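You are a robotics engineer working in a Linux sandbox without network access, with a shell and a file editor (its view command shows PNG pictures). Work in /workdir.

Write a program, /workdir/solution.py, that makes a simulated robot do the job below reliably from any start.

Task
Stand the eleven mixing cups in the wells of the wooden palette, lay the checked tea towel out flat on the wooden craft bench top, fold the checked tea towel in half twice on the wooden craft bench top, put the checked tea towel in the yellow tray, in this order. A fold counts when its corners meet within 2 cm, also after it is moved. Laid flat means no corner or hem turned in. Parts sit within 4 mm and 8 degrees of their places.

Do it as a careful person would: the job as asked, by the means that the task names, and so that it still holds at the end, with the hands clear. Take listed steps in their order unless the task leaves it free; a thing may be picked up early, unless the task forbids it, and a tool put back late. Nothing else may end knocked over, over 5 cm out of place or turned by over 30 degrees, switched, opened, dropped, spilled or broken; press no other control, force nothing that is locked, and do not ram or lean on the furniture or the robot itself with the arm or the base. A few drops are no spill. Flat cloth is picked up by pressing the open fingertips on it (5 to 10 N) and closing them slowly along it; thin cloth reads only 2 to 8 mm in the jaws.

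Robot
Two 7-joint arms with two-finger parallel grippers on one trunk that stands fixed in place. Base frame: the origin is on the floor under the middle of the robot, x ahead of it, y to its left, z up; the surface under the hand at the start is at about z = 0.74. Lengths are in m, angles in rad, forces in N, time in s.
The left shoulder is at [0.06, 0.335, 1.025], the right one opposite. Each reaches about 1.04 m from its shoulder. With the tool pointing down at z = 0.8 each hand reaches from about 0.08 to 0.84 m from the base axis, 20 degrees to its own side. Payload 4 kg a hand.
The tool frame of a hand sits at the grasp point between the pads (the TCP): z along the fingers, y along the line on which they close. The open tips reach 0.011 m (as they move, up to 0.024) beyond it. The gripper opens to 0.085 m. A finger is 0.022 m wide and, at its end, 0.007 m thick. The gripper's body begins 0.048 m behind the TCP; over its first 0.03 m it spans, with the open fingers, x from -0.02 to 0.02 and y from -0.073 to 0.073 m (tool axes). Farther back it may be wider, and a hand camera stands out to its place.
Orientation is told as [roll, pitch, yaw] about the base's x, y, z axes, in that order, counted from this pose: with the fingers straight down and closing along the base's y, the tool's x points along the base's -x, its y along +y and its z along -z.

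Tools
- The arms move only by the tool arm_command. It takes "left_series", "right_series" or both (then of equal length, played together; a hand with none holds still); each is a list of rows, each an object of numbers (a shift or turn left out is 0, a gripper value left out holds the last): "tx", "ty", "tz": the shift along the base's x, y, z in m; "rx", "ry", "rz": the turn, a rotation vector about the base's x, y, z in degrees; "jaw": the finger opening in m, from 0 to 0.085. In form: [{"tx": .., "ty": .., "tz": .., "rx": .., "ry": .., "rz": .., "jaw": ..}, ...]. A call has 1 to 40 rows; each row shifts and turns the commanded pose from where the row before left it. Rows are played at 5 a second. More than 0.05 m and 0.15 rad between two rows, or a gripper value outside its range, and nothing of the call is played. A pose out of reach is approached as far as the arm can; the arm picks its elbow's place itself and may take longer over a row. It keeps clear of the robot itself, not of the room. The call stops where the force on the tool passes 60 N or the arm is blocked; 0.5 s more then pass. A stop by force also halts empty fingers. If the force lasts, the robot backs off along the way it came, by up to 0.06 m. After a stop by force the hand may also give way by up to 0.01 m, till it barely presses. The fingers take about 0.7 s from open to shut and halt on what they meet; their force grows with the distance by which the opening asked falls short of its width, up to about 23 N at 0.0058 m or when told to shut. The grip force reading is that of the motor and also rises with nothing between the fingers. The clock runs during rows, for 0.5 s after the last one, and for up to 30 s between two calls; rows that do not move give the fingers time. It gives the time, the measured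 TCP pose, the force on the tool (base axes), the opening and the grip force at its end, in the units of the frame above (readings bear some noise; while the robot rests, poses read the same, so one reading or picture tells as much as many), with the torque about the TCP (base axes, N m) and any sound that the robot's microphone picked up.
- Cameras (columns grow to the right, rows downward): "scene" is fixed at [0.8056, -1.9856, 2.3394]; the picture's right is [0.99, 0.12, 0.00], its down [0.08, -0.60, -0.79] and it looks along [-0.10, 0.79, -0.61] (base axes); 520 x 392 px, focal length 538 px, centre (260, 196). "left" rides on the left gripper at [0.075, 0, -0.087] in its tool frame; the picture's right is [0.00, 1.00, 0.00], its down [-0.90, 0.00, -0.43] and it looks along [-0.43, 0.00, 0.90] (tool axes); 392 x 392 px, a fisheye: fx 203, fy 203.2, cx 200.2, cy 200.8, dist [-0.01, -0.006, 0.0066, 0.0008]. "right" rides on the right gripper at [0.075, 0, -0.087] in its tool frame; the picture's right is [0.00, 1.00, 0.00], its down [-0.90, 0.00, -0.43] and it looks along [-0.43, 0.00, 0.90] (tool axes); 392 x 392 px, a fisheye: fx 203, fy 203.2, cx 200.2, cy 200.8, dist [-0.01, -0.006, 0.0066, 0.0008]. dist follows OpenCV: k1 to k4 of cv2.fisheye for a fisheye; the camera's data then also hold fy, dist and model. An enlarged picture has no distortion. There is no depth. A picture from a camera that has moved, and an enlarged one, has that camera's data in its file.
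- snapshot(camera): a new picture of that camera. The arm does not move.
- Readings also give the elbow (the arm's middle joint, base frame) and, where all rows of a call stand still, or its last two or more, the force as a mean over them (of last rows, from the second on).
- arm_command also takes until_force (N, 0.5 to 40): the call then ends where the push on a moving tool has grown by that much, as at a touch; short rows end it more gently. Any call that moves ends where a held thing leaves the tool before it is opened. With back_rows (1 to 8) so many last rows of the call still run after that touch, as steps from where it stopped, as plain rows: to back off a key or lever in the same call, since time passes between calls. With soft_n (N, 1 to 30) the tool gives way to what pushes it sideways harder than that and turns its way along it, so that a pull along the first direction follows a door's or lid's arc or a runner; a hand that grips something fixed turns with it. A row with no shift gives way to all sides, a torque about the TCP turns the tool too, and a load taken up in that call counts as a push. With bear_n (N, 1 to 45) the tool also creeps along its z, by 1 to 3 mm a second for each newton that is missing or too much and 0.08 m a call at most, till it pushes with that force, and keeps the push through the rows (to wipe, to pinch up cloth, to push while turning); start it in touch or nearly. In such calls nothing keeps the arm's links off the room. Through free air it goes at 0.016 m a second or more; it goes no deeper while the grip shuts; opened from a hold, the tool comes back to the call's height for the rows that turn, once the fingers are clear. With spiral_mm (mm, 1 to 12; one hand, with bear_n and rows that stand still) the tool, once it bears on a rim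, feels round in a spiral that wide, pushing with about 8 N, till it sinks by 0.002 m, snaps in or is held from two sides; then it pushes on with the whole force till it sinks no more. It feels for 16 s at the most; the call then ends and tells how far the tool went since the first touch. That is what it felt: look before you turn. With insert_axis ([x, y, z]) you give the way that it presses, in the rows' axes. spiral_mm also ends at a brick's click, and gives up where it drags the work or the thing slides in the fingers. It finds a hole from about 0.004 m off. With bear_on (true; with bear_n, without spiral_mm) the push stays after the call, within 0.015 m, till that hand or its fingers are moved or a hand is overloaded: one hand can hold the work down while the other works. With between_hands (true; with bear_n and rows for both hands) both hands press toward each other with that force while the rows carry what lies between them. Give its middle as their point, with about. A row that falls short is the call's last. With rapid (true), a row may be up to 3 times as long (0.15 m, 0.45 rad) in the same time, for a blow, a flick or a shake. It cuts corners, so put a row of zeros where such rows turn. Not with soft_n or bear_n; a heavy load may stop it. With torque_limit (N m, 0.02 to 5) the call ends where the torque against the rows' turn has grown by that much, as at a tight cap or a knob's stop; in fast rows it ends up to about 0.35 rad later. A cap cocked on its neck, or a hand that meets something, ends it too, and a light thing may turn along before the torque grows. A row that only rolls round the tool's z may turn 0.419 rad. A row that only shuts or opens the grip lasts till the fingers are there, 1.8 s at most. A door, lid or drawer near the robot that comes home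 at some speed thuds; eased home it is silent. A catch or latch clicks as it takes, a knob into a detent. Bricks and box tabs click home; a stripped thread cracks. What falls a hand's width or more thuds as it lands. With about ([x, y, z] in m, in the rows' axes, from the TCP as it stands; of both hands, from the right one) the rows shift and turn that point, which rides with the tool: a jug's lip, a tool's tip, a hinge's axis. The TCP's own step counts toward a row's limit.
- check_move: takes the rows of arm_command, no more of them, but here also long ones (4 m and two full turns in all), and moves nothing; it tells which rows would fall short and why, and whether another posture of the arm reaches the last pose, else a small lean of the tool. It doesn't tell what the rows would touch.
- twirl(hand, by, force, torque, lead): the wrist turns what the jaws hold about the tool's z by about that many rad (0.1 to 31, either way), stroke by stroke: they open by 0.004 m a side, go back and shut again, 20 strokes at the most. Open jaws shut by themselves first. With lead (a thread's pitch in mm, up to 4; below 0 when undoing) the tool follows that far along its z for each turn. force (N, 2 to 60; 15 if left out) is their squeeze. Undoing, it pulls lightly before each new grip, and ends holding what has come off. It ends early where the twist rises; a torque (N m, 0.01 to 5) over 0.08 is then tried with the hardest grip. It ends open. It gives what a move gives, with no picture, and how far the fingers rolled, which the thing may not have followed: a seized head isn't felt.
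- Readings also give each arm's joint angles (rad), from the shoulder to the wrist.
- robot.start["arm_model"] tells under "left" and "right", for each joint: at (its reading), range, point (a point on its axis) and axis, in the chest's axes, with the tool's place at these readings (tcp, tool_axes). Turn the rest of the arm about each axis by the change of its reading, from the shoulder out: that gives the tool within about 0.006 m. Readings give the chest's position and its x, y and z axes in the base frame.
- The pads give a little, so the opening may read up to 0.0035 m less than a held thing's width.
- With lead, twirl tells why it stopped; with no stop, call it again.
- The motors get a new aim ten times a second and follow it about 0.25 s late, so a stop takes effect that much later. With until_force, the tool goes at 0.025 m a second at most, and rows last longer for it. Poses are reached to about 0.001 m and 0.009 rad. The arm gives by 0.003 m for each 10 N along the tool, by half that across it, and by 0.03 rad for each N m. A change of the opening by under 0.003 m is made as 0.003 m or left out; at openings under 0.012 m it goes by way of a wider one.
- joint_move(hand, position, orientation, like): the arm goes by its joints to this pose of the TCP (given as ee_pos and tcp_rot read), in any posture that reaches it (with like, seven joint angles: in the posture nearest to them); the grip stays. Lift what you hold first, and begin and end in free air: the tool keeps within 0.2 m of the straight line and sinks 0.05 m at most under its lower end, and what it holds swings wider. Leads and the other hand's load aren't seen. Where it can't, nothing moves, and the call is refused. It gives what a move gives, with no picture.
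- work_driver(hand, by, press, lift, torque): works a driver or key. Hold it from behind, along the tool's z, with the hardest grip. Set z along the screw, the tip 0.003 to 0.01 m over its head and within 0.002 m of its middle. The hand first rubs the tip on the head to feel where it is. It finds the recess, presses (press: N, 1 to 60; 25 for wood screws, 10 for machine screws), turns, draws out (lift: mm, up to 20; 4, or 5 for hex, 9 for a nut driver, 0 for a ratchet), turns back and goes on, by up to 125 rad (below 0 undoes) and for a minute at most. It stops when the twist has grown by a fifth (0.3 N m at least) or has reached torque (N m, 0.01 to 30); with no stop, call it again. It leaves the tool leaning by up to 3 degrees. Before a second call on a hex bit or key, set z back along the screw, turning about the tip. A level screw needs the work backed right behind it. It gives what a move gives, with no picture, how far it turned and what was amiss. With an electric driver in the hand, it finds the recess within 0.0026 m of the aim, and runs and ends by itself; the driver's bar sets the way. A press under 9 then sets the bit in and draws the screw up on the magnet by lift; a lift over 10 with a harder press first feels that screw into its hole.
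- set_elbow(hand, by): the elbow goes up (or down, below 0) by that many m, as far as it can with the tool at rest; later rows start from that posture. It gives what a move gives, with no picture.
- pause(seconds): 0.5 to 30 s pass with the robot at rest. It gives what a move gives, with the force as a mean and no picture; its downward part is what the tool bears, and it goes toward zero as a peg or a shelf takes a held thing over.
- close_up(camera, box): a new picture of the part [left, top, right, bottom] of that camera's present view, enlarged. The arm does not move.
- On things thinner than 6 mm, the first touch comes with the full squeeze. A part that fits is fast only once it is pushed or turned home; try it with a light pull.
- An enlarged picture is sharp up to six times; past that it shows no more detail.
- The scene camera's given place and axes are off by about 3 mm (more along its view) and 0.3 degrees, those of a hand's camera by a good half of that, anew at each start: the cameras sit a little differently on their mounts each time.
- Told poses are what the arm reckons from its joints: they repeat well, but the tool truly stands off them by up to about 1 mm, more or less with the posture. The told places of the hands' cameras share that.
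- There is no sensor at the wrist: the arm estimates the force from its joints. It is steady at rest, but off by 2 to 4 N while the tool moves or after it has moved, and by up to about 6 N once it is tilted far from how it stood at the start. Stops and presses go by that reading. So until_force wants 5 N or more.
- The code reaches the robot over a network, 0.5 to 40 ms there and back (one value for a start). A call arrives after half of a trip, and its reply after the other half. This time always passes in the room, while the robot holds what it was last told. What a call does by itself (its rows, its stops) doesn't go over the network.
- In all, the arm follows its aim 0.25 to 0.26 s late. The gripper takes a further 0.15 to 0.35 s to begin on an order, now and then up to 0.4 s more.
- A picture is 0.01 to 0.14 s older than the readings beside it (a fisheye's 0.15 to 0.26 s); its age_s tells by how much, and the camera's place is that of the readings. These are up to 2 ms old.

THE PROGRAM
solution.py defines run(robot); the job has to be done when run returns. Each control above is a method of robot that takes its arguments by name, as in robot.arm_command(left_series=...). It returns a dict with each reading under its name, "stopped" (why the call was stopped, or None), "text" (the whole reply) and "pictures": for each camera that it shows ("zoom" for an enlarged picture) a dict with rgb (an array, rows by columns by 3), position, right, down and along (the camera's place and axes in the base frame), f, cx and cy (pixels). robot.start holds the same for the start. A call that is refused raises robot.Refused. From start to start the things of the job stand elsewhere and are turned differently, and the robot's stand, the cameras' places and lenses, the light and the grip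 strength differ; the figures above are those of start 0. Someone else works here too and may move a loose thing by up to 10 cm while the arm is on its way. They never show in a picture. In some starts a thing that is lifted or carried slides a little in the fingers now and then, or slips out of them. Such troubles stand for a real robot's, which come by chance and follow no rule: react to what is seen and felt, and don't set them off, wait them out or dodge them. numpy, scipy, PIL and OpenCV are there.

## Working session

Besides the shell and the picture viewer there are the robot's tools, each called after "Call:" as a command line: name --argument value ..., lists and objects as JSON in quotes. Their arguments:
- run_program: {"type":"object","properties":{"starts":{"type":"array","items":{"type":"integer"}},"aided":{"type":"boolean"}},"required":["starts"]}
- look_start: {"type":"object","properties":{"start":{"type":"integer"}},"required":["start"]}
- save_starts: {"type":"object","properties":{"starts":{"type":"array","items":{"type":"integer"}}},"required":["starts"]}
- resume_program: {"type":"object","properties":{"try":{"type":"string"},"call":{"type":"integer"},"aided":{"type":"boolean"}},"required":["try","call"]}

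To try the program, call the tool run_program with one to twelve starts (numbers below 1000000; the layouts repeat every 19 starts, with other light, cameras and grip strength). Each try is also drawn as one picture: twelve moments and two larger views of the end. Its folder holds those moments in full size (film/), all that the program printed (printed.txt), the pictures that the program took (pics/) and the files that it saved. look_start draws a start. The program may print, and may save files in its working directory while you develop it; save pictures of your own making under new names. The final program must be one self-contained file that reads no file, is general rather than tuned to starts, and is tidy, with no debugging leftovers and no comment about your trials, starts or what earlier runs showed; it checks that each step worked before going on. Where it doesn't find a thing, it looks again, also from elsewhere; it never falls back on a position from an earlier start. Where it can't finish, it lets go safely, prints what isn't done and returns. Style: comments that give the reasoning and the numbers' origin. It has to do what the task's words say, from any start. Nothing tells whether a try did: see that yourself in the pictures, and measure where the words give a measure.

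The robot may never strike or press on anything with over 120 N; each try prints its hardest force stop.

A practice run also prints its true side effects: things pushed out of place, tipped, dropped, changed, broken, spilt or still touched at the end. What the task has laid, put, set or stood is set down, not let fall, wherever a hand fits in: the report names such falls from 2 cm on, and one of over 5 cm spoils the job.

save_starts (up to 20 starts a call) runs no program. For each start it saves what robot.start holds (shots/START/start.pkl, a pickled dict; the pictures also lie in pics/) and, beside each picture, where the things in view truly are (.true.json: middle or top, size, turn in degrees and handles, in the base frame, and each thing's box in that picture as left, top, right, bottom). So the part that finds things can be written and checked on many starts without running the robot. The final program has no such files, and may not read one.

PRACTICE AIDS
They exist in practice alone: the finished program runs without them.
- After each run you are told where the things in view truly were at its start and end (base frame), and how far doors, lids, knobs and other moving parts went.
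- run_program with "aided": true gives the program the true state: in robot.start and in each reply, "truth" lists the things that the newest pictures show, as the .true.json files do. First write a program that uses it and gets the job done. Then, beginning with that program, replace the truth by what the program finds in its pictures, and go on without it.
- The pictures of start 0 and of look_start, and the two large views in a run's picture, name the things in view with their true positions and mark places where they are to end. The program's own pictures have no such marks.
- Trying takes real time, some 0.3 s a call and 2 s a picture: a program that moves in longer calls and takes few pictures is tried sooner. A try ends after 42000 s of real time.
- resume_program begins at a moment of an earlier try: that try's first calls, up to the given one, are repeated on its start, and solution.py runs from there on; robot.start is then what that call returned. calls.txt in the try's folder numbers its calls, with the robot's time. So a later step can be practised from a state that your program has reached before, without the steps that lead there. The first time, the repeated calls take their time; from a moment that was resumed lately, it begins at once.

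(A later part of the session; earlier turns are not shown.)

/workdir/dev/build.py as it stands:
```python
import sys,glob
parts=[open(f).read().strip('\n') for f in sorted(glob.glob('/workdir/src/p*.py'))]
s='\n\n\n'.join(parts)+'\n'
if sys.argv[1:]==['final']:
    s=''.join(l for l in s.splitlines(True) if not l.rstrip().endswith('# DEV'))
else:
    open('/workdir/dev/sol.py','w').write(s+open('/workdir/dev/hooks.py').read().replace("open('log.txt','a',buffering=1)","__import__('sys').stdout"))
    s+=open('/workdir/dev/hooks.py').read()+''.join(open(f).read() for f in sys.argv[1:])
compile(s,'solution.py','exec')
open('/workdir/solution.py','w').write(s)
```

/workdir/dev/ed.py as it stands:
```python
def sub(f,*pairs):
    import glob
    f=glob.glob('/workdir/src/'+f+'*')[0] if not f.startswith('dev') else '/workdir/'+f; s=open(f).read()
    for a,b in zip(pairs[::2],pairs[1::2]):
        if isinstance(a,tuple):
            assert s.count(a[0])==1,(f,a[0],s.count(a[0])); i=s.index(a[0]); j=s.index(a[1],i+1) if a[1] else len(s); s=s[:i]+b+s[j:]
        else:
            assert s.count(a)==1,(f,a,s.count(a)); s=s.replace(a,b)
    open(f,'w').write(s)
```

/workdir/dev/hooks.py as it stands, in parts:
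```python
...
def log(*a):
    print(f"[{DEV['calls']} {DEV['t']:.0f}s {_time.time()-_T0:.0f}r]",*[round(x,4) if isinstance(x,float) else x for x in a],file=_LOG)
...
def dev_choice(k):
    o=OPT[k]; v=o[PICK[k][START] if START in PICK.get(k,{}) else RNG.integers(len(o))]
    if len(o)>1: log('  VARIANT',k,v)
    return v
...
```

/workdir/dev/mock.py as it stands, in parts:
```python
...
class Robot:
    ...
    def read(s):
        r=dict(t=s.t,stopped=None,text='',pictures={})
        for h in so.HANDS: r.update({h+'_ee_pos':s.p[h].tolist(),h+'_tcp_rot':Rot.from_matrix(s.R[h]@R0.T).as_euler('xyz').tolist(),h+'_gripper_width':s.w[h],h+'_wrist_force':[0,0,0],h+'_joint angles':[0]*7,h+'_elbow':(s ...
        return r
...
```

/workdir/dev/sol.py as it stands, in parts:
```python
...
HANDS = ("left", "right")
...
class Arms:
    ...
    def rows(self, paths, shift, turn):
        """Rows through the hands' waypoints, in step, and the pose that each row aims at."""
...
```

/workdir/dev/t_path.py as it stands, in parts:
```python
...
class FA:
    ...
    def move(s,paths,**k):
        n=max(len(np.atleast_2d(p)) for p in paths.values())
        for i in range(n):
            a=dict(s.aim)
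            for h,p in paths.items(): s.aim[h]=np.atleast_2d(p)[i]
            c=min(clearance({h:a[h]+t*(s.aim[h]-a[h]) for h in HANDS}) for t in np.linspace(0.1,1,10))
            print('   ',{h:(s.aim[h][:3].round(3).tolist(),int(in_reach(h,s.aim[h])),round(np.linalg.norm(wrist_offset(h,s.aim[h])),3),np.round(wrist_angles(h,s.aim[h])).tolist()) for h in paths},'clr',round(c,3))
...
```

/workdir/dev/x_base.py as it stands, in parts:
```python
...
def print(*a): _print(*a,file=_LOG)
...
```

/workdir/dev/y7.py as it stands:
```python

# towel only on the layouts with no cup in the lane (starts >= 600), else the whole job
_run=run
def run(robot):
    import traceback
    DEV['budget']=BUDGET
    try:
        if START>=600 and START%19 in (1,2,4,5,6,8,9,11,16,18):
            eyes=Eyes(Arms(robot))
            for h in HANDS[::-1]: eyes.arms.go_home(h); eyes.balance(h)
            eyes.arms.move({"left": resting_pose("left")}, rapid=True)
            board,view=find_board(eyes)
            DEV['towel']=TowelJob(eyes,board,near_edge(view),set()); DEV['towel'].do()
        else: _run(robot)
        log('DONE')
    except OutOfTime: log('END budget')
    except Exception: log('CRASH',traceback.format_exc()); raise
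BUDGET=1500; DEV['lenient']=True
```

```bash
cd /workdir && cat > dev/t_carry3.py <<'EOF'
import sys,glob,re,ast,numpy as np
for d in sorted(glob.glob(f'/workdir/runs/{sys.argv[1]}_start*')):
    L=open(d+'/log.txt').read().splitlines(); C=None; rows=[]; v=''
    for l in L:
        q=re.search(r'TRUE (\w*) (\[\[.*\]\])',l)
        if q: C=np.array(ast.literal_eval(q[2]))*1000
        if q and q[1]=='laid' and rows: rows.append(('laid',C))
        if 'RESULT standing' in l: rows.append((l.split('] ')[1][7:],C))
        if 'VARIANT' in l: v+=l.split('VARIANT')[1]
    el=[l.split()[-1] for l in L if 'ELBOW' in l]
    if rows:
        print(d[-3:],v,'elbow',el[-1:])
        o=np.argsort(-rows[0][1][:,2])
        for tag,C in rows: print('   ',(C[o]-C[o].mean(0)).round().astype(int).tolist(),round(np.linalg.norm(C[:,None]-C,axis=-1).max()),tag)
EOF
python3 dev/t_carry3.py 083; ls runs/083_start746/*.jpg | tail -16; cat dev/mont.py | head -20
```

```text
728  depth 0.05 leans (35, 15, 0, -10, -15) elbow []
    [[1, 2, 3], [-1, -3, 2], [3, 0, -1], [-2, 1, -4]] 8 standing -2.8 flat 9.3 est 9.3
    [[-3, -4, 1], [-4, -6, 0], [5, 2, 0], [3, 8, -2]] 16 laid
731  depth 0.05 leans (42, 32, 22, 17, 15) elbow []
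    [[2, -4, 9], [4, -6, -2], [6, -4, -3], [-12, 14, -3]] 25 standing 2.7 flat 9.8 est 10.5
    [[-5, -2, 6], [0, -4, -2], [3, 0, -2], [1, 5, -2]] 13 laid
    [[-5, -2, 7], [0, -4, -2], [4, 0, -3], [2, 4, -3]] 14 standing -0.1 flat 16.1 est 16.1
738  depth 0.05 leans (35, 15, 0, -10, -15) elbow ['0.4129']
    [[3, 4, 2], [0, -4, 0], [5, -1, 0], [-7, 0, -2]] 12 standing -6.3 flat 12.5 est 12.5
    [[1, -2, 2], [1, -2, -1], [4, -2, 1], [-6, 6, -3]] 13 laid
    [[1, -2, 2], [1, -2, -1], [4, -2, 1], [-5, 6, -3]] 13 standing -2.8 flat 12.4 est 12.4
740  depth 0.04 leans (42, 32, 22, 17, 15) elbow ['0.416']
    [[-7, -1, 7], [-6, 1, 1], [9, -4, -4], [3, 4, -5]] 20 standing -9.5 flat 18.7 est 18.7
    [[-6, -1, 3], [-8, -2, 1], [10, -1, -1], [4, 4, -2]] 19 laid
    [[-7, 0, 3], [-8, -2, 1], [10, -2, -1], [4, 4, -2]] 18 standing -3.6 flat 24.6 est 24.6
745  depth 0.05 leans (35, 15, 0, -10, -15) elbow []
    [[3, 2, 4], [2, 0, 0], [-1, -3, -1], [-4, 2, -2]] 9 standing -2.8 flat 7.0 est 7.0
    [[4, -2, 2], [3, 0, 0], [-1, -2, -1], [-5, 4, -2]] 12 laid
    [[4, -3, 2], [2, -1, 0], [-2, -2, -2], [-6, 5, -2]] 13 standing -3.1 flat 10.8 est 10.8
746  depth 0.04 leans (42, 32, 22, 17, 15) elbow []
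    [[0, -4, 5], [3, 8, 1], [3, -1, -3], [-7, -3, -3]] 15 standing -3.3 flat 16.8 est 16.8
    [[0, -4, 4], [5, 6, 2], [1, -2, -2], [-7, -1, -4]] 15 laid
    [[0, -3, 4], [6, 6, 2], [2, -2, -3], [-7, 0, -4]] 16 standing -1.1 flat 12.8 est 12.8
runs/083_start746/v012_in_145.jpg
runs/083_start746/v013_end_148.jpg
runs/083_start746/v014_shut_151.jpg
runs/083_start746/v015_over_153.jpg
runs/083_start746/v016_left_156.jpg
runs/083_start746/v017_towel_166.jpg
runs/083_start746/v019_towel_192.jpg
runs/083_start746/v020_lift_200.jpg
runs/083_start746/v021_in_203.jpg
runs/083_start746/v022_end_206.jpg
runs/083_start746/v023_shut_209.jpg
runs/083_start746/v024_over_211.jpg
runs/083_start746/v025_over_212.jpg
runs/083_start746/v026_left_216.jpg
runs/083_start746/v027_towel_225.jpg
runs/083_start746/v029_towel_251.jpg
import sys,cv2,numpy as np,os
def mont(ims,out,cols=4,size=None,labels=None):
    ims=[cv2.imread(i) if isinstance(i,str) else i for i in ims]
    if size: ims=[cv2.resize(i,(int(i.shape[1]*size/i.shape[0]),size),interpolation=cv2.INTER_AREA) for i in ims]
    h=max(i.shape[0] for i in ims); w=max(i.shape[1] for i in ims); cols=min(cols,len(ims))
    M=np.zeros((h*((len(ims)+cols-1)//cols),w*cols,3),np.uint8)
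    for k,i in enumerate(ims):
        if i.ndim==2: i=np.dstack([i]*3)
        y,x=(k//cols)*h,(k%cols)*w
        M[y:y+i.shape[0],x:x+i.shape[1]]=i
        if labels: cv2.putText(M,str(labels[k]),(x+3,y+13),0,0.45,(0,0,0),3);cv2.putText(M,str(labels[k]),(x+3,y+13),0,0.45,(0,255,0),1)
    cv2.imwrite(out,M,[cv2.IMWRITE_JPEG_QUALITY,90])
if __name__=='__main__':
    cols,size=int(sys.argv[1]),int(sys.argv[2]); f=sys.argv[3:]
    mont(f,'/workdir/view/m.jpg',cols,size or None,[os.path.basename(x)[:-4] for x in f])
```

View /workdir/runs/083_start746/film.png

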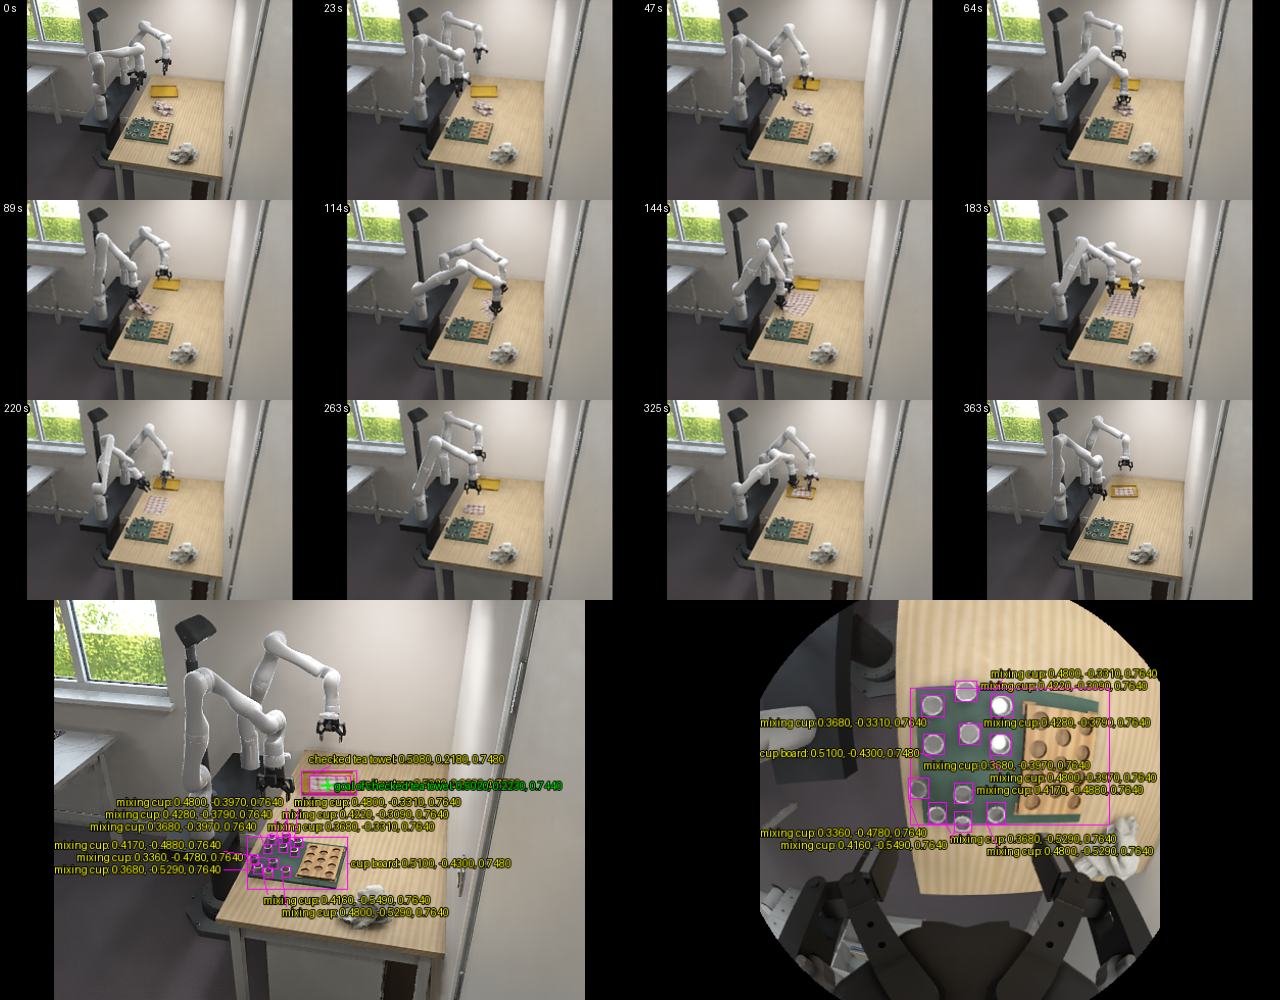

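```bash
cd /workdir && cp -r src src_bak23 && python3 - <<'EOF'
import sys; sys.path.insert(0,'dev')
from ed import sub
sub('p8',("        paths = {hand: [] for hand in HANDS}\n        leans = dev_choice","            left, right = (self.grips"),
"""        paths = {hand: [] for hand in HANDS}
        for distance, height, left_lean, right_lean in (
                (0.015, 0.025, 42, 35), (0.06, 0.05, 32, 30), (length - 0.08, 0.05, 22, 25),
                (length - 0.02, 0.03, 17, 15), (length, 0.019, 15, 10)):
""","dev_choice('depth')","0.045","(0.006, -0.008)","(0.003, -0.005)",
"""    def move(self):
        length, way""",'''    def move(self):
        """The hands keep leaning, since bending the towel at their tips shifts its layers."""
        length, way''')
EOF
python3 dev/build.py dev/y7.py && python3 dev/t_path.py | grep -A9 'corners' | cut -c1-200; cat src/p4* src/p5* | grep -v '# DEV$'; cat dev/y3.py
```

```text
[0 0s 0r]   corners [0.005, 0.005]
    {'left': ([0.554, -0.051, 0.787], 1, 0.526, [43.0, -35.0]), 'right': ([0.4, -0.046, 0.793], 1, 0.332, [31.0, -68.0])} clr 0.096
    {'left': ([0.555, -0.01, 0.814], 1, 0.529, [42.0, -17.0]), 'right': ([0.402, -0.001, 0.819], 1, 0.388, [28.0, -34.0])} clr 0.089
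    {'left': ([0.556, 0.147, 0.814], 1, 0.507, [44.0, -15.0]), 'right': ([0.405, 0.159, 0.819], 1, 0.544, [43.0, -2.0])} clr 0.082
[0 0s 0r]   drawn [0.005, 0.005] [0, 0]
    {'left': ([0.557, 0.205, 0.795], 1, 0.503, [43.0, -15.0]), 'right': ([0.41, 0.219, 0.8], 1, 0.62, [53.0, 16.0])} clr 0.07
    {'left': ([0.557, 0.224, 0.784], 1, 0.501, [41.0, -14.0]), 'right': ([0.412, 0.239, 0.788], 1, 0.65, [59.0, 22.0])} clr 0.064
    {'left': ([0.557, 0.264, 0.809], 1, 0.504, [45.0, -16.0]), 'right': ([0.377, 0.239, 0.81], 1, 0.638, [59.0, 20.0])} clr 0.067
    {'left': ([0.557, 0.284, 0.874], 1, 0.519, [55.0, -14.0]), 'right': ([0.362, 0.239, 0.878], 1, 0.645, [67.0, 20.0])} clr 0.06
    {'right': ([0.362, 0.039, 0.928], 1, 0.495, [52.0, 27.0])} clr 0.073
--
[0 0s 0r]   corners [0.005, 0.005]
    {'left': ([0.554, -0.011, 0.787], 1, 0.513, [44.0, -39.0]), 'right': ([0.4, -0.006, 0.793], 1, 0.367, [31.0, -58.0])} clr 0.096
    {'left': ([0.555, 0.03, 0.814], 1, 0.517, [43.0, -21.0]), 'right': ([0.402, 0.039, 0.819], 1, 0.423, [31.0, -27.0])} clr 0.089
    {'left': ([0.556, 0.187, 0.814], 1, 0.503, [45.0, -19.0]), 'right': ([0.405, 0.199, 0.819], 1, 0.58, [47.0, 1.0])} clr 0.076
[0 0s 0r]   drawn [0.005, 0.005] [0, 0]
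    {'left': ([0.557, 0.245, 0.795], 1, 0.501, [44.0, -19.0]), 'right': ([0.41, 0.259, 0.8], 1, 0.656, [60.0, 17.0])} clr 0.07
    {'left': ([0.557, 0.264, 0.784], 1, 0.5, [42.0, -18.0]), 'right': ([0.412, 0.279, 0.788], 1, 0.686, [67.0, 22.0])} clr 0.064
    {'left': ([0.557, 0.304, 0.809], 1, 0.506, [47.0, -20.0]), 'right': ([0.377, 0.279, 0.81], 1, 0.674, [67.0, 20.0])} clr 0.062
    {'left': ([0.557, 0.324, 0.874], 1, 0.523, [56.0, -18.0]), 'right': ([0.362, 0.279, 0.878], 1, 0.681, [74.0, 20.0])} clr 0.041
    {'right': ([0.362, 0.079, 0.928], 1, 0.526, [55.0, 25.0])} clr 0.052
# ----------------------------------------------------------------------------------------
# Seeing the palette and the cups. All sizes were measured in top views.
# ----------------------------------------------------------------------------------------

PALETTE_SIZE, PALETTE_Z = (0.21, 0.148), BOARD_Z + 0.014
WELL_RADIUS, WELL_FLOOR_Z = 0.017, PALETTE_Z - 0.009
# Three staggered rows, along the palette's long and short side.
WELLS = np.array([(0.052 * (i - (count - 1) / 2), 0.048 * row)
                  for row, count in ((-1, 4), (0, 3), (1, 4)) for i in range(count)])
CUP_HEIGHT, RIM_RADIUS, MOUTH_RADIUS, BASE_RADIUS, CHAMFER = 0.026, 0.017, 0.01475, 0.0155, 0.002
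CIRCLE = direction(np.arange(0, 360, 7.5)).T
GREY = 0.1  # a cup's colour lies within 0.04 of grey, the wood's and the board's 0.2 from it


@dataclass
class Cup:
    centre: np.ndarray
    tilt: float = 0.0     # 0 standing, 90 lying, 180 upside down
    towards: float = 0.0  # the bearing of its mouth

    @classmethod
    def resting(cls, xy, support_z, tilt=0.0, towards=0.0):
        cup = cls(at_height(xy, support_z), tilt, towards)
        cup.centre[2] += cup.height_above_support
        return cup

    @property
    def axis(self):
        up, level = direction(self.tilt)
        return at_height(level * direction(self.towards), up)

    @property
    def height_above_support(self):
        """Of its centre."""
        up, level = np.abs(direction(self.tilt))
        return CUP_HEIGHT / 2 * up + BASE_RADIUS * level

    def ring(self, radius, height):
        """A circle round its axis, at this height above its base."""
        level = at_height(direction(self.towards + 90), 0.0)
        return (self.centre + (height - CUP_HEIGHT / 2) * self.axis
                + radius * CIRCLE @ [np.cross(level, self.axis), level])


class CupPicture:
    """A close-up in which a cup is known by its edges. Its colours tell little: it is glossy,
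    and mirrors the board or the wood."""

    def __init__(self, picture, near):
        self.picture = picture
        self.scale = picture["f"] / camera_coordinates(picture, near)[2]  # pixels a metre
        redness, yellowness, brightness = colours(picture["rgb"], picture["cast"], self.scale / 4000)
        self.layers = np.dstack([2 * redness, 2 * yellowness, brightness])

    def steps_across(self, points, gap, shifts):
        """The change of colour from inside to outside, all round the outline of these points."""
        hull = cv2.convexHull(np.float32(project(self.picture, points)))[:, 0]
        hull = np.vstack([hull, hull[:1]])
        passed = np.cumsum([0, *np.linalg.norm(np.diff(hull, axis=0), axis=1)])
        marks = np.linspace(0, passed[-1], 81)
        marks = np.transpose([np.interp(marks, passed, coordinate) for coordinate in hull.T])
        outward = np.diff(marks, axis=0)[:, ::-1] * [1, -1] * (gap * self.scale * 80 / passed[-1])
        middles = (marks[1:] + marks[:-1]) / 2 + shifts[:, None]
        inner, outer = (cv2.remap(self.layers, np.float32(middles + step), None, cv2.INTER_LINEAR,
                                  borderMode=cv2.BORDER_REPLICATE) for step in (-outward, outward))
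        return outer - inner

    def likeness(self, cup, gap, shifts=((0.0, 0.0, 0.0),)):
        """For each shift of the cup, the part of its outline that shows. If its mouth faces the
        camera, a bright rim adds to that, and the lack of one counts against it."""
        shifts = project(self.picture, cup.centre + shifts) - project(self.picture, cup.centre)
        body = np.vstack([cup.ring(RIM_RADIUS, CUP_HEIGHT), cup.ring(BASE_RADIUS, CHAMFER),
                          cup.ring(BASE_RADIUS - CHAMFER, 0.0)])
        outline = np.tanh(np.linalg.norm(self.steps_across(body, gap, shifts), axis=-1) / 0.35)
        mouth = cup.ring(MOUTH_RADIUS, CUP_HEIGHT)
        facing = unit(self.picture["position"] - mouth.mean(axis=0)) @ cup.axis
        rim = np.tanh(self.steps_across(mouth, gap, shifts)[..., 2] / 0.25) - 0.25
        return outline.mean(axis=1) + np.clip(3 * facing, 0, 1) * rim.mean(axis=1)

    def is_grey(self, cup):
        pixels = np.float32([project(self.picture, cup.ring(0.006, CUP_HEIGHT - 0.006))])
        colour = np.median(cv2.remap(self.layers, pixels, None, cv2.INTER_LINEAR)[0], axis=0)
        return np.linalg.norm(colour[:2] / 2) < GREY

    def best_match(self, guesses):
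        """The cup that best fits the picture within 18 mm of one of these, and its likeness."""
        def posed(fit):
            return Cup(fit[:3], min(np.linalg.norm(fit[3:]), 180), bearing(fit[3:]))

        steps = np.arange(-0.018, 0.019, 0.0015)
        shifts = at_height(list(itertools.product(steps, steps)), 0.0)
        rough = []
        for cup in guesses:
            scores = self.likeness(cup, 0.0012, shifts)
            rough.append((scores.max(), *cup.centre + shifts[scores.argmax()],
                          *cup.tilt * direction(cup.towards)))
        matches = []
        for fit in np.array(sorted(rough)[-5:])[:, 1:]:
            for gap in (0.001, 0.0004):
                fit = climb(lambda fit, gap=gap: self.likeness(posed(fit), gap)[0], fit,
                            gap * np.array([1, 1, 3, 6000, 6000]))
            cup = posed(fit)
            matches.append((cup, self.likeness(cup, 0.0006)[0] * self.is_grey(cup)))
        return max(matches, key=lambda match: match[1])

    def cup_near(self, xy, support_z):
        """The cup near a point, however it stands or lies; None if there is none. A real one has
        a likeness of 1.1 or more if its mouth shows, and else of 0.8, or 0.65 from afar."""
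        guesses = [Cup.resting(xy, support_z, tilt, towards)
                   for tilt, step in ((0, 360), (30, 30), (88, 15), (180, 360))
                   for towards in range(0, 360, step)]
        cup, likeness = self.best_match(guesses[:1])
        if likeness < 1.2 or cup.tilt > 10:
            cup, likeness = self.best_match(guesses)
        return cup if likeness > (0.6 if self.picture["position"][2] > support_z + 0.25 else 0.7) else None


def well_centres(palette):
    return palette.centre + WELLS @ palette.axes


def fit_wells(eyes, guess, heading):
    """The palette's pose from the shaded edges of its empty wells, and by how much the camera
    is lower than told, which makes them look too large."""
    eyes.arms.move({"right": viewing_pose("right", guess.centre, 0.22, heading)}, rapid=True)
    low, high = guess.centre - 0.11, guess.centre + 0.11
    pictures = [eyes.snapshot("right"), *eyes.tiles("right", low, high, PALETTE_Z)]
    view = TopView(pictures, low, high, PALETTE_Z, 0.0005)
    shade = cv2.GaussianBlur(view.brightness, (0, 0), 0.0006 / view.cell)
    empty = WELLS[view.sample(view.yellowness, well_centres(guess)) > GREY]
    if not empty.size:
        return guess, 0.0

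    def contrast(fit, gap):
        centres = fit[:2] + fit[3] * empty @ Rectangle(fit[:2], fit[2], PALETTE_SIZE).axes
        inner, outer = (view.sample(shade, centres[:, None] + (fit[3] * WELL_RADIUS + d) * CIRCLE)
                        for d in (-gap, gap))
        return np.tanh((outer - inner) / 0.15).mean()

    fit = np.array([*guess.centre, guess.angle, 1.0])
    for gap in (0.005, 0.001):
        fit = climb(lambda fit, gap=gap: contrast(fit, gap), fit, [gap, gap, 400 * gap, 5 * gap])
    if contrast(fit, 0.001) < 0.4:
        raise Trouble("the palette's wells were not found")
    return Rectangle(fit[:2], fit[2], PALETTE_SIZE), (view.eye[2] - PALETTE_Z) * (1 - 1 / fit[3])


def palette_on(board, view):
    """Roughly: the largest patch of wood on the green board."""
    wood = (board.outside(view.xy) < -0.006) & (view.redness > 0.09) & (view.yellowness > 0.12)
    patch = largest_part(closed(opened(wood, 0.003 / view.cell), 0.02 / view.cell))
    if view.area(patch) < 0.5 * np.prod(PALETTE_SIZE):
        raise Trouble("the palette was not found")
    return Rectangle.around(view.at_level(view.outline(patch), PALETTE_Z))


def calibrate(eyes, guess):
    """Find how the right camera sits on its mount, which may be off by more than a cup's
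    1.5 mm of play in its well, and return the palette's pose. Seen from opposite headings, the
    palette is displaced by that error in opposite ways."""
    (first, second), lower = zip(*(fit_wells(eyes, guess, heading) for heading in (90, -90)))
    error = at_height((second.centre - first.centre) / 2, np.mean(lower))
    eyes.mount_error["right"] += error @ tool_axes(eyes.arms.pose("right"))
    return Rectangle((first.centre + second.centre) / 2, (first.angle + second.angle) / 2,
                     PALETTE_SIZE)


def grey_spots(view, edge_x):
    """Where there may be cups: the middles of small pale patches that show whole. Patches with
    red in them belong to the towel. Beyond the bench's edge, only what outshines the floor counts."""
    inside = view.xy[..., 0] - edge_x
    beyond = view.seen & (inside > -0.025) & (inside < 0.003)
    if beyond.any():
        beyond &= view.brightness > np.median(view.brightness[beyond]) + 0.3
    pale = view.seen & (view.yellowness < GREY) & (view.redness > -GREY) & ((inside >= 0.003) | beyond)
    labels, count = ndimage.label(opened(pale, 0.0045 / view.cell))
    cut_off = set(labels[ndimage.binary_dilation(~view.seen, iterations=2)])
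    spots = []
    for patch in (labels == label for label in range(1, count + 1) if label not in cut_off):
        if view.area(patch) < 0.006 and view.redness[patch].max() < 0.3:
            depth = ndimage.distance_transform_edt(patch) * view.cell
            while depth.max() > 0.0055:
                spots.append(view.xy.reshape(-1, 2)[depth.argmax()])
                depth[np.linalg.norm(view.xy - spots[-1], axis=-1) < 0.028] = 0
    return [view.at_level(spot, BOARD_Z + CUP_HEIGHT / 2) for spot in spots]
# ----------------------------------------------------------------------------------------
# Standing the cups in the wells, with the right hand
# ----------------------------------------------------------------------------------------

CUP_OPENING = 0.048    # 7 mm to spare on either side of the rim
CUP_SQUEEZE = 0.02     # well under the cup's width, so that empty jaws read differently
CUP_RELEASE = 0.041    # no wider, for the neighbouring rims are only 18 mm away
# The pads close about a point 5 mm from the cup's centre towards its mouth, and the tips
# reach 7 mm past it. That keeps them 3 mm or more off the palette and the board.
GRIP_ON_AXIS = 0.005
GRIP_IN_TOOL = (0.0, 0.0, tip_length(2 * RIM_RADIUS) - 0.007)
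LEAN_RANGE = -30, 60   # beyond these the camera or the gripper's body would touch the board


@dataclass
class CupGrip:
    cup: Cup
    heading: float
    lean: float
    righted: float = 0.0  # by how much its tilt is to be lessened

    @property
    def pose(self):
        return tool_pose(self.cup.centre + GRIP_ON_AXIS * self.cup.axis, self.heading, self.lean,
                         offset=GRIP_IN_TOOL)

    @property
    def mouth_sign(self):
        """1 if the mouth points to the camera's side of the hand, else -1."""
        return 1 if abs(wrap(self.cup.towards - self.heading)) < 90 else -1

    def moved(self, xy, support_z, heading):
        """The same hold with the cup righted and resting somewhere else."""
        cup = Cup.resting(xy, support_z, self.cup.tilt - self.righted,
                          self.cup.towards + heading - self.heading)
        return CupGrip(cup, heading, self.lean + self.mouth_sign * self.righted)


def plan_grip(cup, others, palette):
    """The best way to take a cup. One that does not stand is taken across its axis, so that
    leaning the hand rights it; the last 25 degrees it tips upright by itself."""
    standing = cup.tilt == 0
    middle = azimuth("right", cup.centre)
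    headings = range(-90, 91, 15) if standing else wrap(cup.towards + np.array([0, 180]), middle)
    options = []
    for heading, lean in itertools.product(headings, range(LEAN_RANGE[0], 35, 5)):
        grip = CupGrip(cup, heading, lean)
        if abs(heading - middle) > 160 or not in_reach("right", grip.pose):
            continue
        swing = LEAN_RANGE[1] - lean if grip.mouth_sign > 0 else lean - LEAN_RANGE[0]
        # If it cannot be righted in one go, it is laid on its side on the board.
        grip.righted = min(swing, cup.tilt if cup.tilt - swing < 25 else max(cup.tilt - 90, 0))
        # The backs of the open fingers, which are up to 11 mm thick at the height of a rim.
        backs = np.array([(x, y) for x in (-0.011, 0, 0.011) for y in (-0.035, 0.035)])
        backs = cup.centre[:2] + backs @ [direction(heading), direction(heading + 90)]
        gaps = [np.linalg.norm(backs - other.centre[:2], axis=1).min() - RIM_RADIUS
                for other in others]
        if palette.outside(cup.centre) > 0:
            gaps.append(palette.outside(backs).min())
        crowding = max(0.0, 0.006 - min(gaps, default=1.0))
        cost = (cup.tilt - grip.righted + lean ** 2 / 40 + 0.02 * abs(heading) + 4000 * crowding)
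        options.append((cost, grip))
    if not options:
        raise Trouble("a cup is out of reach")
    return min(options, key=lambda option: option[0])[1]


def distance_to_way(points, start, end):
    along = unit(end - start)
    offsets = np.reshape(points, (-1, 2)) - start
    passed = np.clip(offsets @ along, 0, np.linalg.norm(end - start))
    return np.linalg.norm(offsets - np.outer(passed, along), axis=1)


class CupJob:
    def __init__(self, eyes):
        self.eyes, self.arms = eyes, eyes.arms
        self.board, view = find_board(eyes)
        self.edge_x = near_edge(view)
        self.palette = calibrate(eyes, palette_on(self.board, view))
        self.cups = []  # all that are known and not in the hand
        self.mistaken = 0  # how many proved not to be there, on a close look

    def from_well(self, xy):
        return np.linalg.norm(well_centres(self.palette) - xy[:2], axis=1).min()

    def support_z(self, xy):
        """A cup that stands beside an edge keeps a whole radius from it."""
        if self.palette.outside(xy) < BASE_RADIUS / 2:
            return WELL_FLOOR_Z if self.from_well(xy) < WELL_RADIUS else PALETTE_Z
        return BOARD_Z if self.board.outside(xy) < BASE_RADIUS / 2 else BENCH_Z

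    def is_seated(self, cup):
        """A cup that has entered its well cannot jam; one that has not leans on the edge."""
        return (cup.tilt == 0 and self.from_well(cup.centre) < 0.0035
                and abs(cup.centre[2] - CUP_HEIGHT / 2 - WELL_FLOOR_Z) < 0.003)

    @property
    def seated(self):
        return sum(map(self.is_seated, self.cups))

    def look_at(self, xy):
        """The cup at a point, or None. Its apparent size tells its distance only within 3 %, so
        an upright one is put on its support, along the line of sight to its rim."""
        near = at_height(xy, self.support_z(xy) + CUP_HEIGHT / 2)
        picture = self.eyes.close_up("right", xy - 0.04, xy + 0.04, near[2])
        cup = CupPicture(picture, near).cup_near(xy, self.support_z(xy))
        if cup is None or cup.centre[0] < self.edge_x - 0.003:
            return None
        eye, rim = picture["position"], cup.centre + CUP_HEIGHT / 2 * cup.axis
        support_z = self.support_z(cup.centre)
        # Seen from right above, the wall is hidden, and the tilt is known only within 12 degrees.
        upright = cup.tilt < (7 if unit(eye - rim)[2] < 0.95 else 15)
        if upright and rim[2] - CUP_HEIGHT - support_z < 0.03 * (eye[2] - rim[2]):
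            return Cup.resting(along_ray(eye, rim, support_z + CUP_HEIGHT), support_z)
        return Cup(cup.centre) if upright else cup

    def survey(self):
        """Find all the cups, if need be from several places round the board."""
        board, view = find_board(self.eyes, self.board.centre)
        if np.abs(board.corners - self.board.corners).max() > 0.008:  # somebody has moved it
            self.board = board
            self.palette, _ = fit_wells(self.eyes, palette_on(board, view), 0)
        begun, self.cups = bool(self.cups), []
        if begun:  # aslant, since from right above a cup that leans in its well may pass for upright
            spot = self.palette.centre - (0.15, 0)
            self.arms.move({"right": viewing_pose("right", spot, 0.25, -90)}, rapid=True)
            self.note_cups_at(well_centres(self.palette))
        for offset in ((-0.05, 0), (0, 0.18), (-0.18, 0.1), (-0.1, -0.18), (0.15, -0.1), (0.1, 0.35)):
            if len(self.cups) >= len(WELLS) + self.mistaken or self.seated == len(WELLS):
                break
            spot = board.centre + offset
            self.arms.move({"right": viewing_pose("right", spot, 0.38, -90)}, rapid=True)
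            view = TopView([self.eyes.snapshot("right")], spot - 0.35, spot + 0.35, BENCH_Z, 0.0015)
            self.note_cups_at(xy for xy in grey_spots(view, self.edge_x)
                              if board.outside(xy) < 0.08 + np.linalg.norm(offset))

    def note_cups_at(self, points):
        for xy in points:
            cup = self.look_at(xy) if self.room_at(xy) > 0.02 else None
            if cup and self.room_at(cup.centre) > 0.02:
                self.cups.append(cup)

    def room_at(self, xy):
        """The distance to the nearest cup's centre."""
        return min((np.linalg.norm(cup.centre[:2] - xy[:2]) for cup in self.cups), default=1.0)

    def holds_cup(self):
        return 0.024 < self.arms.opening("right") < 0.039

    def check_hold(self):
        if not self.holds_cup():
            raise Slipped("the hand holds no cup")

    def aim_at(self, cup):
        """Look from just above the grip until the cup is seen where the hand aims. Returns the
        grip, or None if no cup is there."""
        self.cups = [other for other in self.cups if other is not cup]
        grip = plan_grip(cup, self.cups, self.palette)
        for _ in range(4):
            aimed = grip.pose
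            self.arms.move({"right": shifted(aimed, z=0.055)}, jaw=0.06, rapid=True)
            cup = self.look_at(cup.centre[:2])
            if cup is None:
                return None
            grip = plan_grip(cup, self.cups, self.palette)
            if np.all(np.abs(grip.pose - aimed) < [0.006, 0.006, 0.006, 16, 6, 6]):
                break
        return grip

    def take(self, grip):
        self.arms.move({"right": shifted(grip.pose, z=0.035)}, jaw=CUP_OPENING)
        if not self.arms.move({"right": grip.pose}, until_force=10):
            raise Trouble("a finger met something on its way down to a cup")
        self.arms.set_jaws(["right"], 0.036, CUP_SQUEEZE)
        self.check_hold()

    def carry(self, grip, goal):
        """Bring the held cup to just above its goal, as low as the things on the way allow, so
        that it has not far to fall if it slips."""
        near = distance_to_way([cup.centre[:2] for cup in self.cups],
                               grip.cup.centre[:2], goal.cup.centre[:2]) < 0.048
        tops = [cup.centre[2] + cup.height_above_support
                for cup in itertools.compress(self.cups, near)]
        height = max([PALETTE_Z, *tops]) + CUP_HEIGHT / 2 + (0.016 if grip.cup.tilt else 0.008)
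        height = max(height, grip.cup.centre[2] + 0.014)
        up, over = (shifted(hold.pose, z=height - hold.cup.centre[2]) for hold in (grip, goal))
        self.arms.move({"right": up}, step=0.02)
        self.arms.move({"right": over}, step=0.03)
        self.check_hold()

    def let_go(self):
        self.arms.set_jaws(["right"], CUP_RELEASE)
        self.arms.shift(["right"], z=0.05, step=0.02)

    def stand_in_well(self, grip, well):
        goal = grip.moved(well, WELL_FLOOR_Z, 0.0)
        self.carry(grip, goal)
        self.arms.move({"right": goal.pose}, step=0.004, until_force=6)
        if self.arms.pose("right")[2] > goal.pose[2] + 0.003:  # it bears on the well's edge
            self.arms.set_jaws(["right"], CUP_SQUEEZE, CUP_SQUEEZE, bear_n=6, spiral_mm=5)
        self.let_go()
        cup = self.look_at(well)
        if not (cup and self.is_seated(cup)):
            raise Trouble("a cup did not go into its well")
        self.cups.append(cup)

    def set_on_board(self, grip):
        """At the spot with the most room around it."""
        steps = np.linspace(-0.5, 0.5, 25)
        spots = np.array(list(itertools.product(steps, steps))) * BOARD_SIZE
        spots = self.board.centre + spots @ self.board.axes
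        room = [-self.board.outside(spots), self.palette.outside(spots),
                [self.room_at(spot) - RIM_RADIUS for spot in spots]]
        goal = grip.moved(spots[np.argmax(np.min(room, axis=0))], BOARD_Z, -90.0)
        self.carry(grip, goal)
        self.arms.move({"right": goal.pose}, step=0.004, until_force=6)
        self.let_go()
        self.cups.append(goal.cup if goal.cup.tilt > 45 else Cup(goal.cup.centre))

    def free_hand(self):
        """After a failed step: a cup that is still held is set down where it is."""
        if self.holds_cup():
            depth = self.arms.pose("right")[2] - BENCH_Z - CUP_HEIGHT
            self.arms.shift(["right"], z=-depth, step=0.005, until_force=8)
            self.arms.set_jaws(["right"], CUP_RELEASE)
        if self.arms.pose("right")[2] < BENCH_Z + 0.12:
            self.arms.shift(["right"], z=0.06, step=0.02)

    def fill_wells(self):
        """The far wells first and the nearest cups first, so that the way stays clear. Cups that
        have fallen over come last, when there is room to right them on the board. Returns
        whether any had to be moved."""
        moved = False
        for _ in range(3 * len(WELLS)):
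            loose = [cup for cup in self.cups if not self.is_seated(cup)]
            if not loose or self.seated == len(WELLS):
                break
            grip = self.aim_at(min(loose, key=lambda cup: self.palette.outside(cup.centre)
                                   + (self.board.outside(cup.centre) > 0)))
            if grip is None:
                self.mistaken += 1
            elif self.is_seated(grip.cup):  # the closer look counts
                self.cups.append(grip.cup)
            else:
                moved = True
                self.take(grip)
                free = [well for well in well_centres(self.palette) if self.room_at(well) > 0.045]
                if grip.cup.tilt == 0 and free:
                    self.stand_in_well(grip, max(free, key=lambda well: well[0] - 0.1 * well[1]))
                else:
                    self.set_on_board(grip)
        return moved

    def do(self):
        """Until all cups are seen in their wells, with none moved since."""
        for _ in range(15):
            try:
                self.free_hand()
                self.survey()
                if not self.fill_wells() and self.seated == len(WELLS):
                    self.free_hand()
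                    return
            except Trouble as trouble:
                report(trouble)
        self.free_hand()
        raise Trouble(f"only {self.seated} cups are seen in their wells")

_run=run
def run(robot):
    import traceback
    DEV['budget']=BUDGET
    try:
        _run(robot); log('JOB END')
        while _time.time()-_T0<BUDGET-2200 and DEV['t']<1500: DEV['towel'].do()
    except OutOfTime: log('END budget')
    except Exception: log('CRASH',traceback.format_exc()); raise
BUDGET=6500
```

```bash
cd /workdir && grep -e TIPS -e below -e 'fold 1' -e 'strip' -e layers runs/083_start7{28,31,38,40,42,45,46}/log.txt | cut -c14-170; python3 dev/build.py final && python3 - <<'EOF'
import ast,re
s=open('solution.py').read(); t=ast.parse(s)
names=set()
for n in ast.walk(t):
    if isinstance(n,(ast.FunctionDef,ast.ClassDef)): names.add(n.name)
for n in t.body:
    if isinstance(n,ast.Assign):
        for x in ast.walk(n):
            if isinstance(x,ast.Name) and isinstance(x.ctx,ast.Store): names.add(x.id)
    if isinstance(n,(ast.Import,ast.ImportFrom)):
        names|={a.asname or a.name for a in n.names}
print('unused',[n for n in names if len(re.findall(r'\b'+n+r'\b',s))<2])
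print('long',[(i+1,len(l)) for i,l in enumerate(s.splitlines()) if len(l)>110], len(s.splitlines()))
print(re.findall(r'.*(?:\blog\(|dev_|DEV|dump\(|hand_shot).*',s))
EOF
```

```text
t728/log.txt:[134 197s 1096r] == fold 1 -1 shear 13.0 twist -10
t728/log.txt:[146 213s 1117r]   TIPS [ 1.9  0.4 -1.1  2.2] [0, 0, 0, 0]
t728/log.txt:[146 213s 1117r]   below {1: 0.0014690653700527635, -1: 0.003315466456386724}
t728/log.txt:[162 246s 1356r]   strip longer 0.5 shorter 0.1 skew 4.8
t728/log.txt:[196 299s 1652r]   layers [[2.0, 2.0], [-1.0, 1.0], [3.0, -5.0], [3.0, -5.0], [-1.0, 3.0]]
t728/log.txt:[196 299s 1652r]   layers [[2.0, 2.0], [-1.0, 1.0], [3.0, -5.0], [3.0, -5.0], [-1.0, 3.0]]
t728/log.txt:[196 299s 1652r]   layers [[2.0, 2.0], [-1.0, 1.0], [3.0, -5.0], [3.0, -5.0], [-1.0, 3.0]]
t731/log.txt:[146 226s 1285r] == fold 1 -90 shear -1.8 twist 9
t731/log.txt:[158 242s 1304r]   TIPS [ 3.7 16.6  2.5  6.3] [3, 17, 3, 10]
t731/log.txt:[158 242s 1304r]   below {1: 0.003853205807651662, -1: 0.014081492172200517}
t731/log.txt:[174 270s 1515r]   strip longer -0.4 shorter 1.9 skew 7.8
t731/log.txt:[208 324s 1843r]   layers [[2.0, 2.0], [1.0, -0.0], [2.0, -2.0], [2.0, -2.0], [-2.0, 6.0]]
t731/log.txt:[208 324s 1843r]   layers [[2.0, 2.0], [1.0, -0.0], [2.0, -2.0], [2.0, -2.0], [-2.0, 6.0]]
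t731/log.txt:[208 324s 1843r]   layers [[2.0, 2.0], [1.0, -0.0], [2.0, -2.0], [2.0, -2.0], [-2.0, 6.0]]
t731/log.txt:[266 393s 2180r]   layers [[2.0, 2.0], [-7.0, 7.0], [-4.0, 2.0], [-4.0, 2.0], [-8.0, 13.0]]
t731/log.txt:[266 393s 2180r]   layers [[2.0, 2.0], [-7.0, 7.0], [-4.0, 2.0], [-4.0, 2.0], [-8.0, 13.0]]
t731/log.txt:[266 393s 2180r]   layers [[2.0, 2.0], [-7.0, 7.0], [-4.0, 2.0], [-4.0, 2.0], [-8.0, 13.0]]
t738/log.txt:[145 206s 1103r] == fold 1 89 shear -4.9 twist 14
t738/log.txt:[157 221s 1122r]   TIPS [ 0.8 -1.7  1.1 -2.1] [4, 0, 0, 0]
t738/log.txt:[157 221s 1122r]   below {1: 0.0029309919184578826, -1: 0.0032275533933958985}
t738/log.txt:[174 259s 1413r]   strip longer -0.5 shorter 0.8 skew 0.8
t738/log.txt:[209 310s 1723r]   layers [[2.0, 2.0], [1.0, -5.0], [2.0, -7.0], [2.0, -7.0], [7.0, 4.0]]
t738/log.txt:[209 310s 1723r]   layers [[2.0, 2.0], [1.0, -5.0], [2.0, -7.0], [2.0, -7.0], [7.0, 4.0]]
t738/log.txt:[209 310s 1723r]   layers [[2.0, 2.0], [1.0, -5.0], [2.0, -7.0], [2.0, -7.0], [7.0, 4.0]]
t738/log.txt:[268 387s 2123r]   layers [[2.0, 2.0], [-4.0, 6.0], [-3.0, 4.0], [-2.0, 3.0], [-5.0, 10.0]]
t738/log.txt:[268 387s 2123r]   layers [[2.0, 2.0], [-4.0, 6.0], [-3.0, 4.0], [-2.0, 3.0], [-5.0, 10.0]]
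t738/log.txt:[268 387s 2123r]   layers [[2.0, 2.0], [-4.0, 6.0], [-3.0, 4.0], [-2.0, 3.0], [-5.0, 10.0]]
t740/log.txt:[132 182s 939r] == fold 1 -90 shear -4.3 twist 13
t740/log.txt:[144 197s 957r]   TIPS [-2.4  0.9  0.1 -1.3] [0, 1, 0, 0]
t740/log.txt:[144 197s 957r]   below {1: 0.0024900217249332543, -1: 0.003332610492066134}
t740/log.txt:[160 232s 1242r]   strip longer -0.1 shorter 1.1 skew 8.6
t740/log.txt:[195 284s 1547r]   layers [[2.0, 2.0], [-16.0, 9.0], [-15.0, 7.0], [-15.0, 7.0], [-6.0, 12.0]]
t740/log.txt:[195 284s 1547r]   layers [[2.0, 2.0], [-16.0, 9.0], [-15.0, 7.0], [-15.0, 7.0], [-6.0, 12.0]]
t740/log.txt:[195 284s 1547r]   layers [[2.0, 2.0], [-16.0, 9.0], [-15.0, 7.0], [-15.0, 7.0], [-6.0, 12.0]]
t740/log.txt:[253 354s 1930r]   layers [[2.0, 2.0], [-18.0, 16.0], [-18.0, 13.0], [-18.0, 13.0], [-12.0, 10.0]]
t740/log.txt:[253 354s 1930r]   layers [[2.0, 2.0], [-18.0, 16.0], [-18.0, 13.0], [-18.0, 13.0], [-12.0, 10.0]]
t740/log.txt:[253 354s 1930r]   layers [[2.0, 2.0], [-18.0, 16.0], [-18.0, 13.0], [-18.0, 13.0], [-12.0, 10.0]]
t742/log.txt:[135 204s 1053r] == fold 1 1 shear -7.9 twist 18
t742/log.txt:[147 219s 1072r]   TIPS [-4.7 -4.9  0.  -3. ] [0, 0, 0, 0]
t742/log.txt:[147 219s 1072r]   below {1: 0.0018888321757797159, -1: 0.004935610053669822}
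t745/log.txt:[135 198s 1071r] == fold 1 -90 shear -0.7 twist 8
t745/log.txt:[147 212s 1088r]   TIPS [ 1.   2.8 -1.7 -1.2] [3, 8, 0, 0]
t745/log.txt:[147 212s 1088r]   below {1: 0.0004865358259337272, -1: 0.00443602344330342}
t745/log.txt:[163 248s 1365r]   strip longer -0.1 shorter 2.5 skew 7.5
t745/log.txt:[197 298s 1660r]   layers [[2.0, 2.0], [-0.0, 3.0], [1.0, 1.0], [1.0, 1.0], [3.0, 5.0]]
t745/log.txt:[197 298s 1660r]   layers [[2.0, 2.0], [-0.0, 3.0], [1.0, 1.0], [1.0, 1.0], [3.0, 5.0]]
t745/log.txt:[197 298s 1660r]   layers [[2.0, 2.0], [-0.0, 3.0], [1.0, 1.0], [1.0, 1.0], [3.0, 5.0]]
t745/log.txt:[256 373s 2055r]   layers [[2.0, 2.0], [-3.0, 5.0], [-2.0, 3.0], [-2.0, 3.0], [-3.0, 9.0]]
t745/log.txt:[256 373s 2055r]   layers [[2.0, 2.0], [-3.0, 5.0], [-2.0, 3.0], [-2.0, 3.0], [-3.0, 9.0]]
t745/log.txt:[256 373s 2055r]   layers [[2.0, 2.0], [-3.0, 5.0], [-2.0, 3.0], [-2.0, 3.0], [-3.0, 9.0]]
t746/log.txt:[106 163s 957r] == fold 1 -89 shear 18.5 twist -17
t746/log.txt:[118 179s 975r]   TIPS [-2.7 -1.1 -3.4 -2.7] [0, 0, 0, 0]
t746/log.txt:[118 179s 975r]   below {1: 0.0006896366963034858, -1: 0.0022904490519826855}
t746/log.txt:[134 215s 1207r]   strip longer -0.1 shorter -0.8 skew 1.7
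t746/log.txt:[169 268s 1509r]   layers [[2.0, 2.0], [6.0, -11.0], [7.0, -13.0], [8.0, -14.0], [6.0, -12.0]]
t746/log.txt:[169 268s 1509r]   layers [[2.0, 2.0], [6.0, -11.0], [7.0, -13.0], [8.0, -14.0], [6.0, -12.0]]
t746/log.txt:[169 268s 1509r]   layers [[2.0, 2.0], [6.0, -11.0], [7.0, -13.0], [8.0, -14.0], [6.0, -12.0]]
t746/log.txt:[228 340s 1896r]   layers [[2.0, 2.0], [-0.0, 3.0], [6.0, -7.0], [6.0, -7.0], [0.0, -4.0]]
t746/log.txt:[228 340s 1896r]   layers [[2.0, 2.0], [-0.0, 3.0], [6.0, -7.0], [6.0, -7.0], [0.0, -4.0]]
t746/log.txt:[228 340s 1896r]   layers [[2.0, 2.0], [-0.0, 3.0], [6.0, -7.0], [6.0, -7.0], [0.0, -4.0]]
unused ['force']
long [(1526, 111), (1593, 114), (1770, 112), (2164, 116), (2165, 114), (2167, 112), (2210, 115)] 2367
['    """Redness log(R/G), yellowness log(G/B) and log brightness. Ratios are the same in sun', '    logs = np.log(cv2.GaussianBlur(rgb.astype(np.float32), (0, 0), blur) + 4.0)']
```

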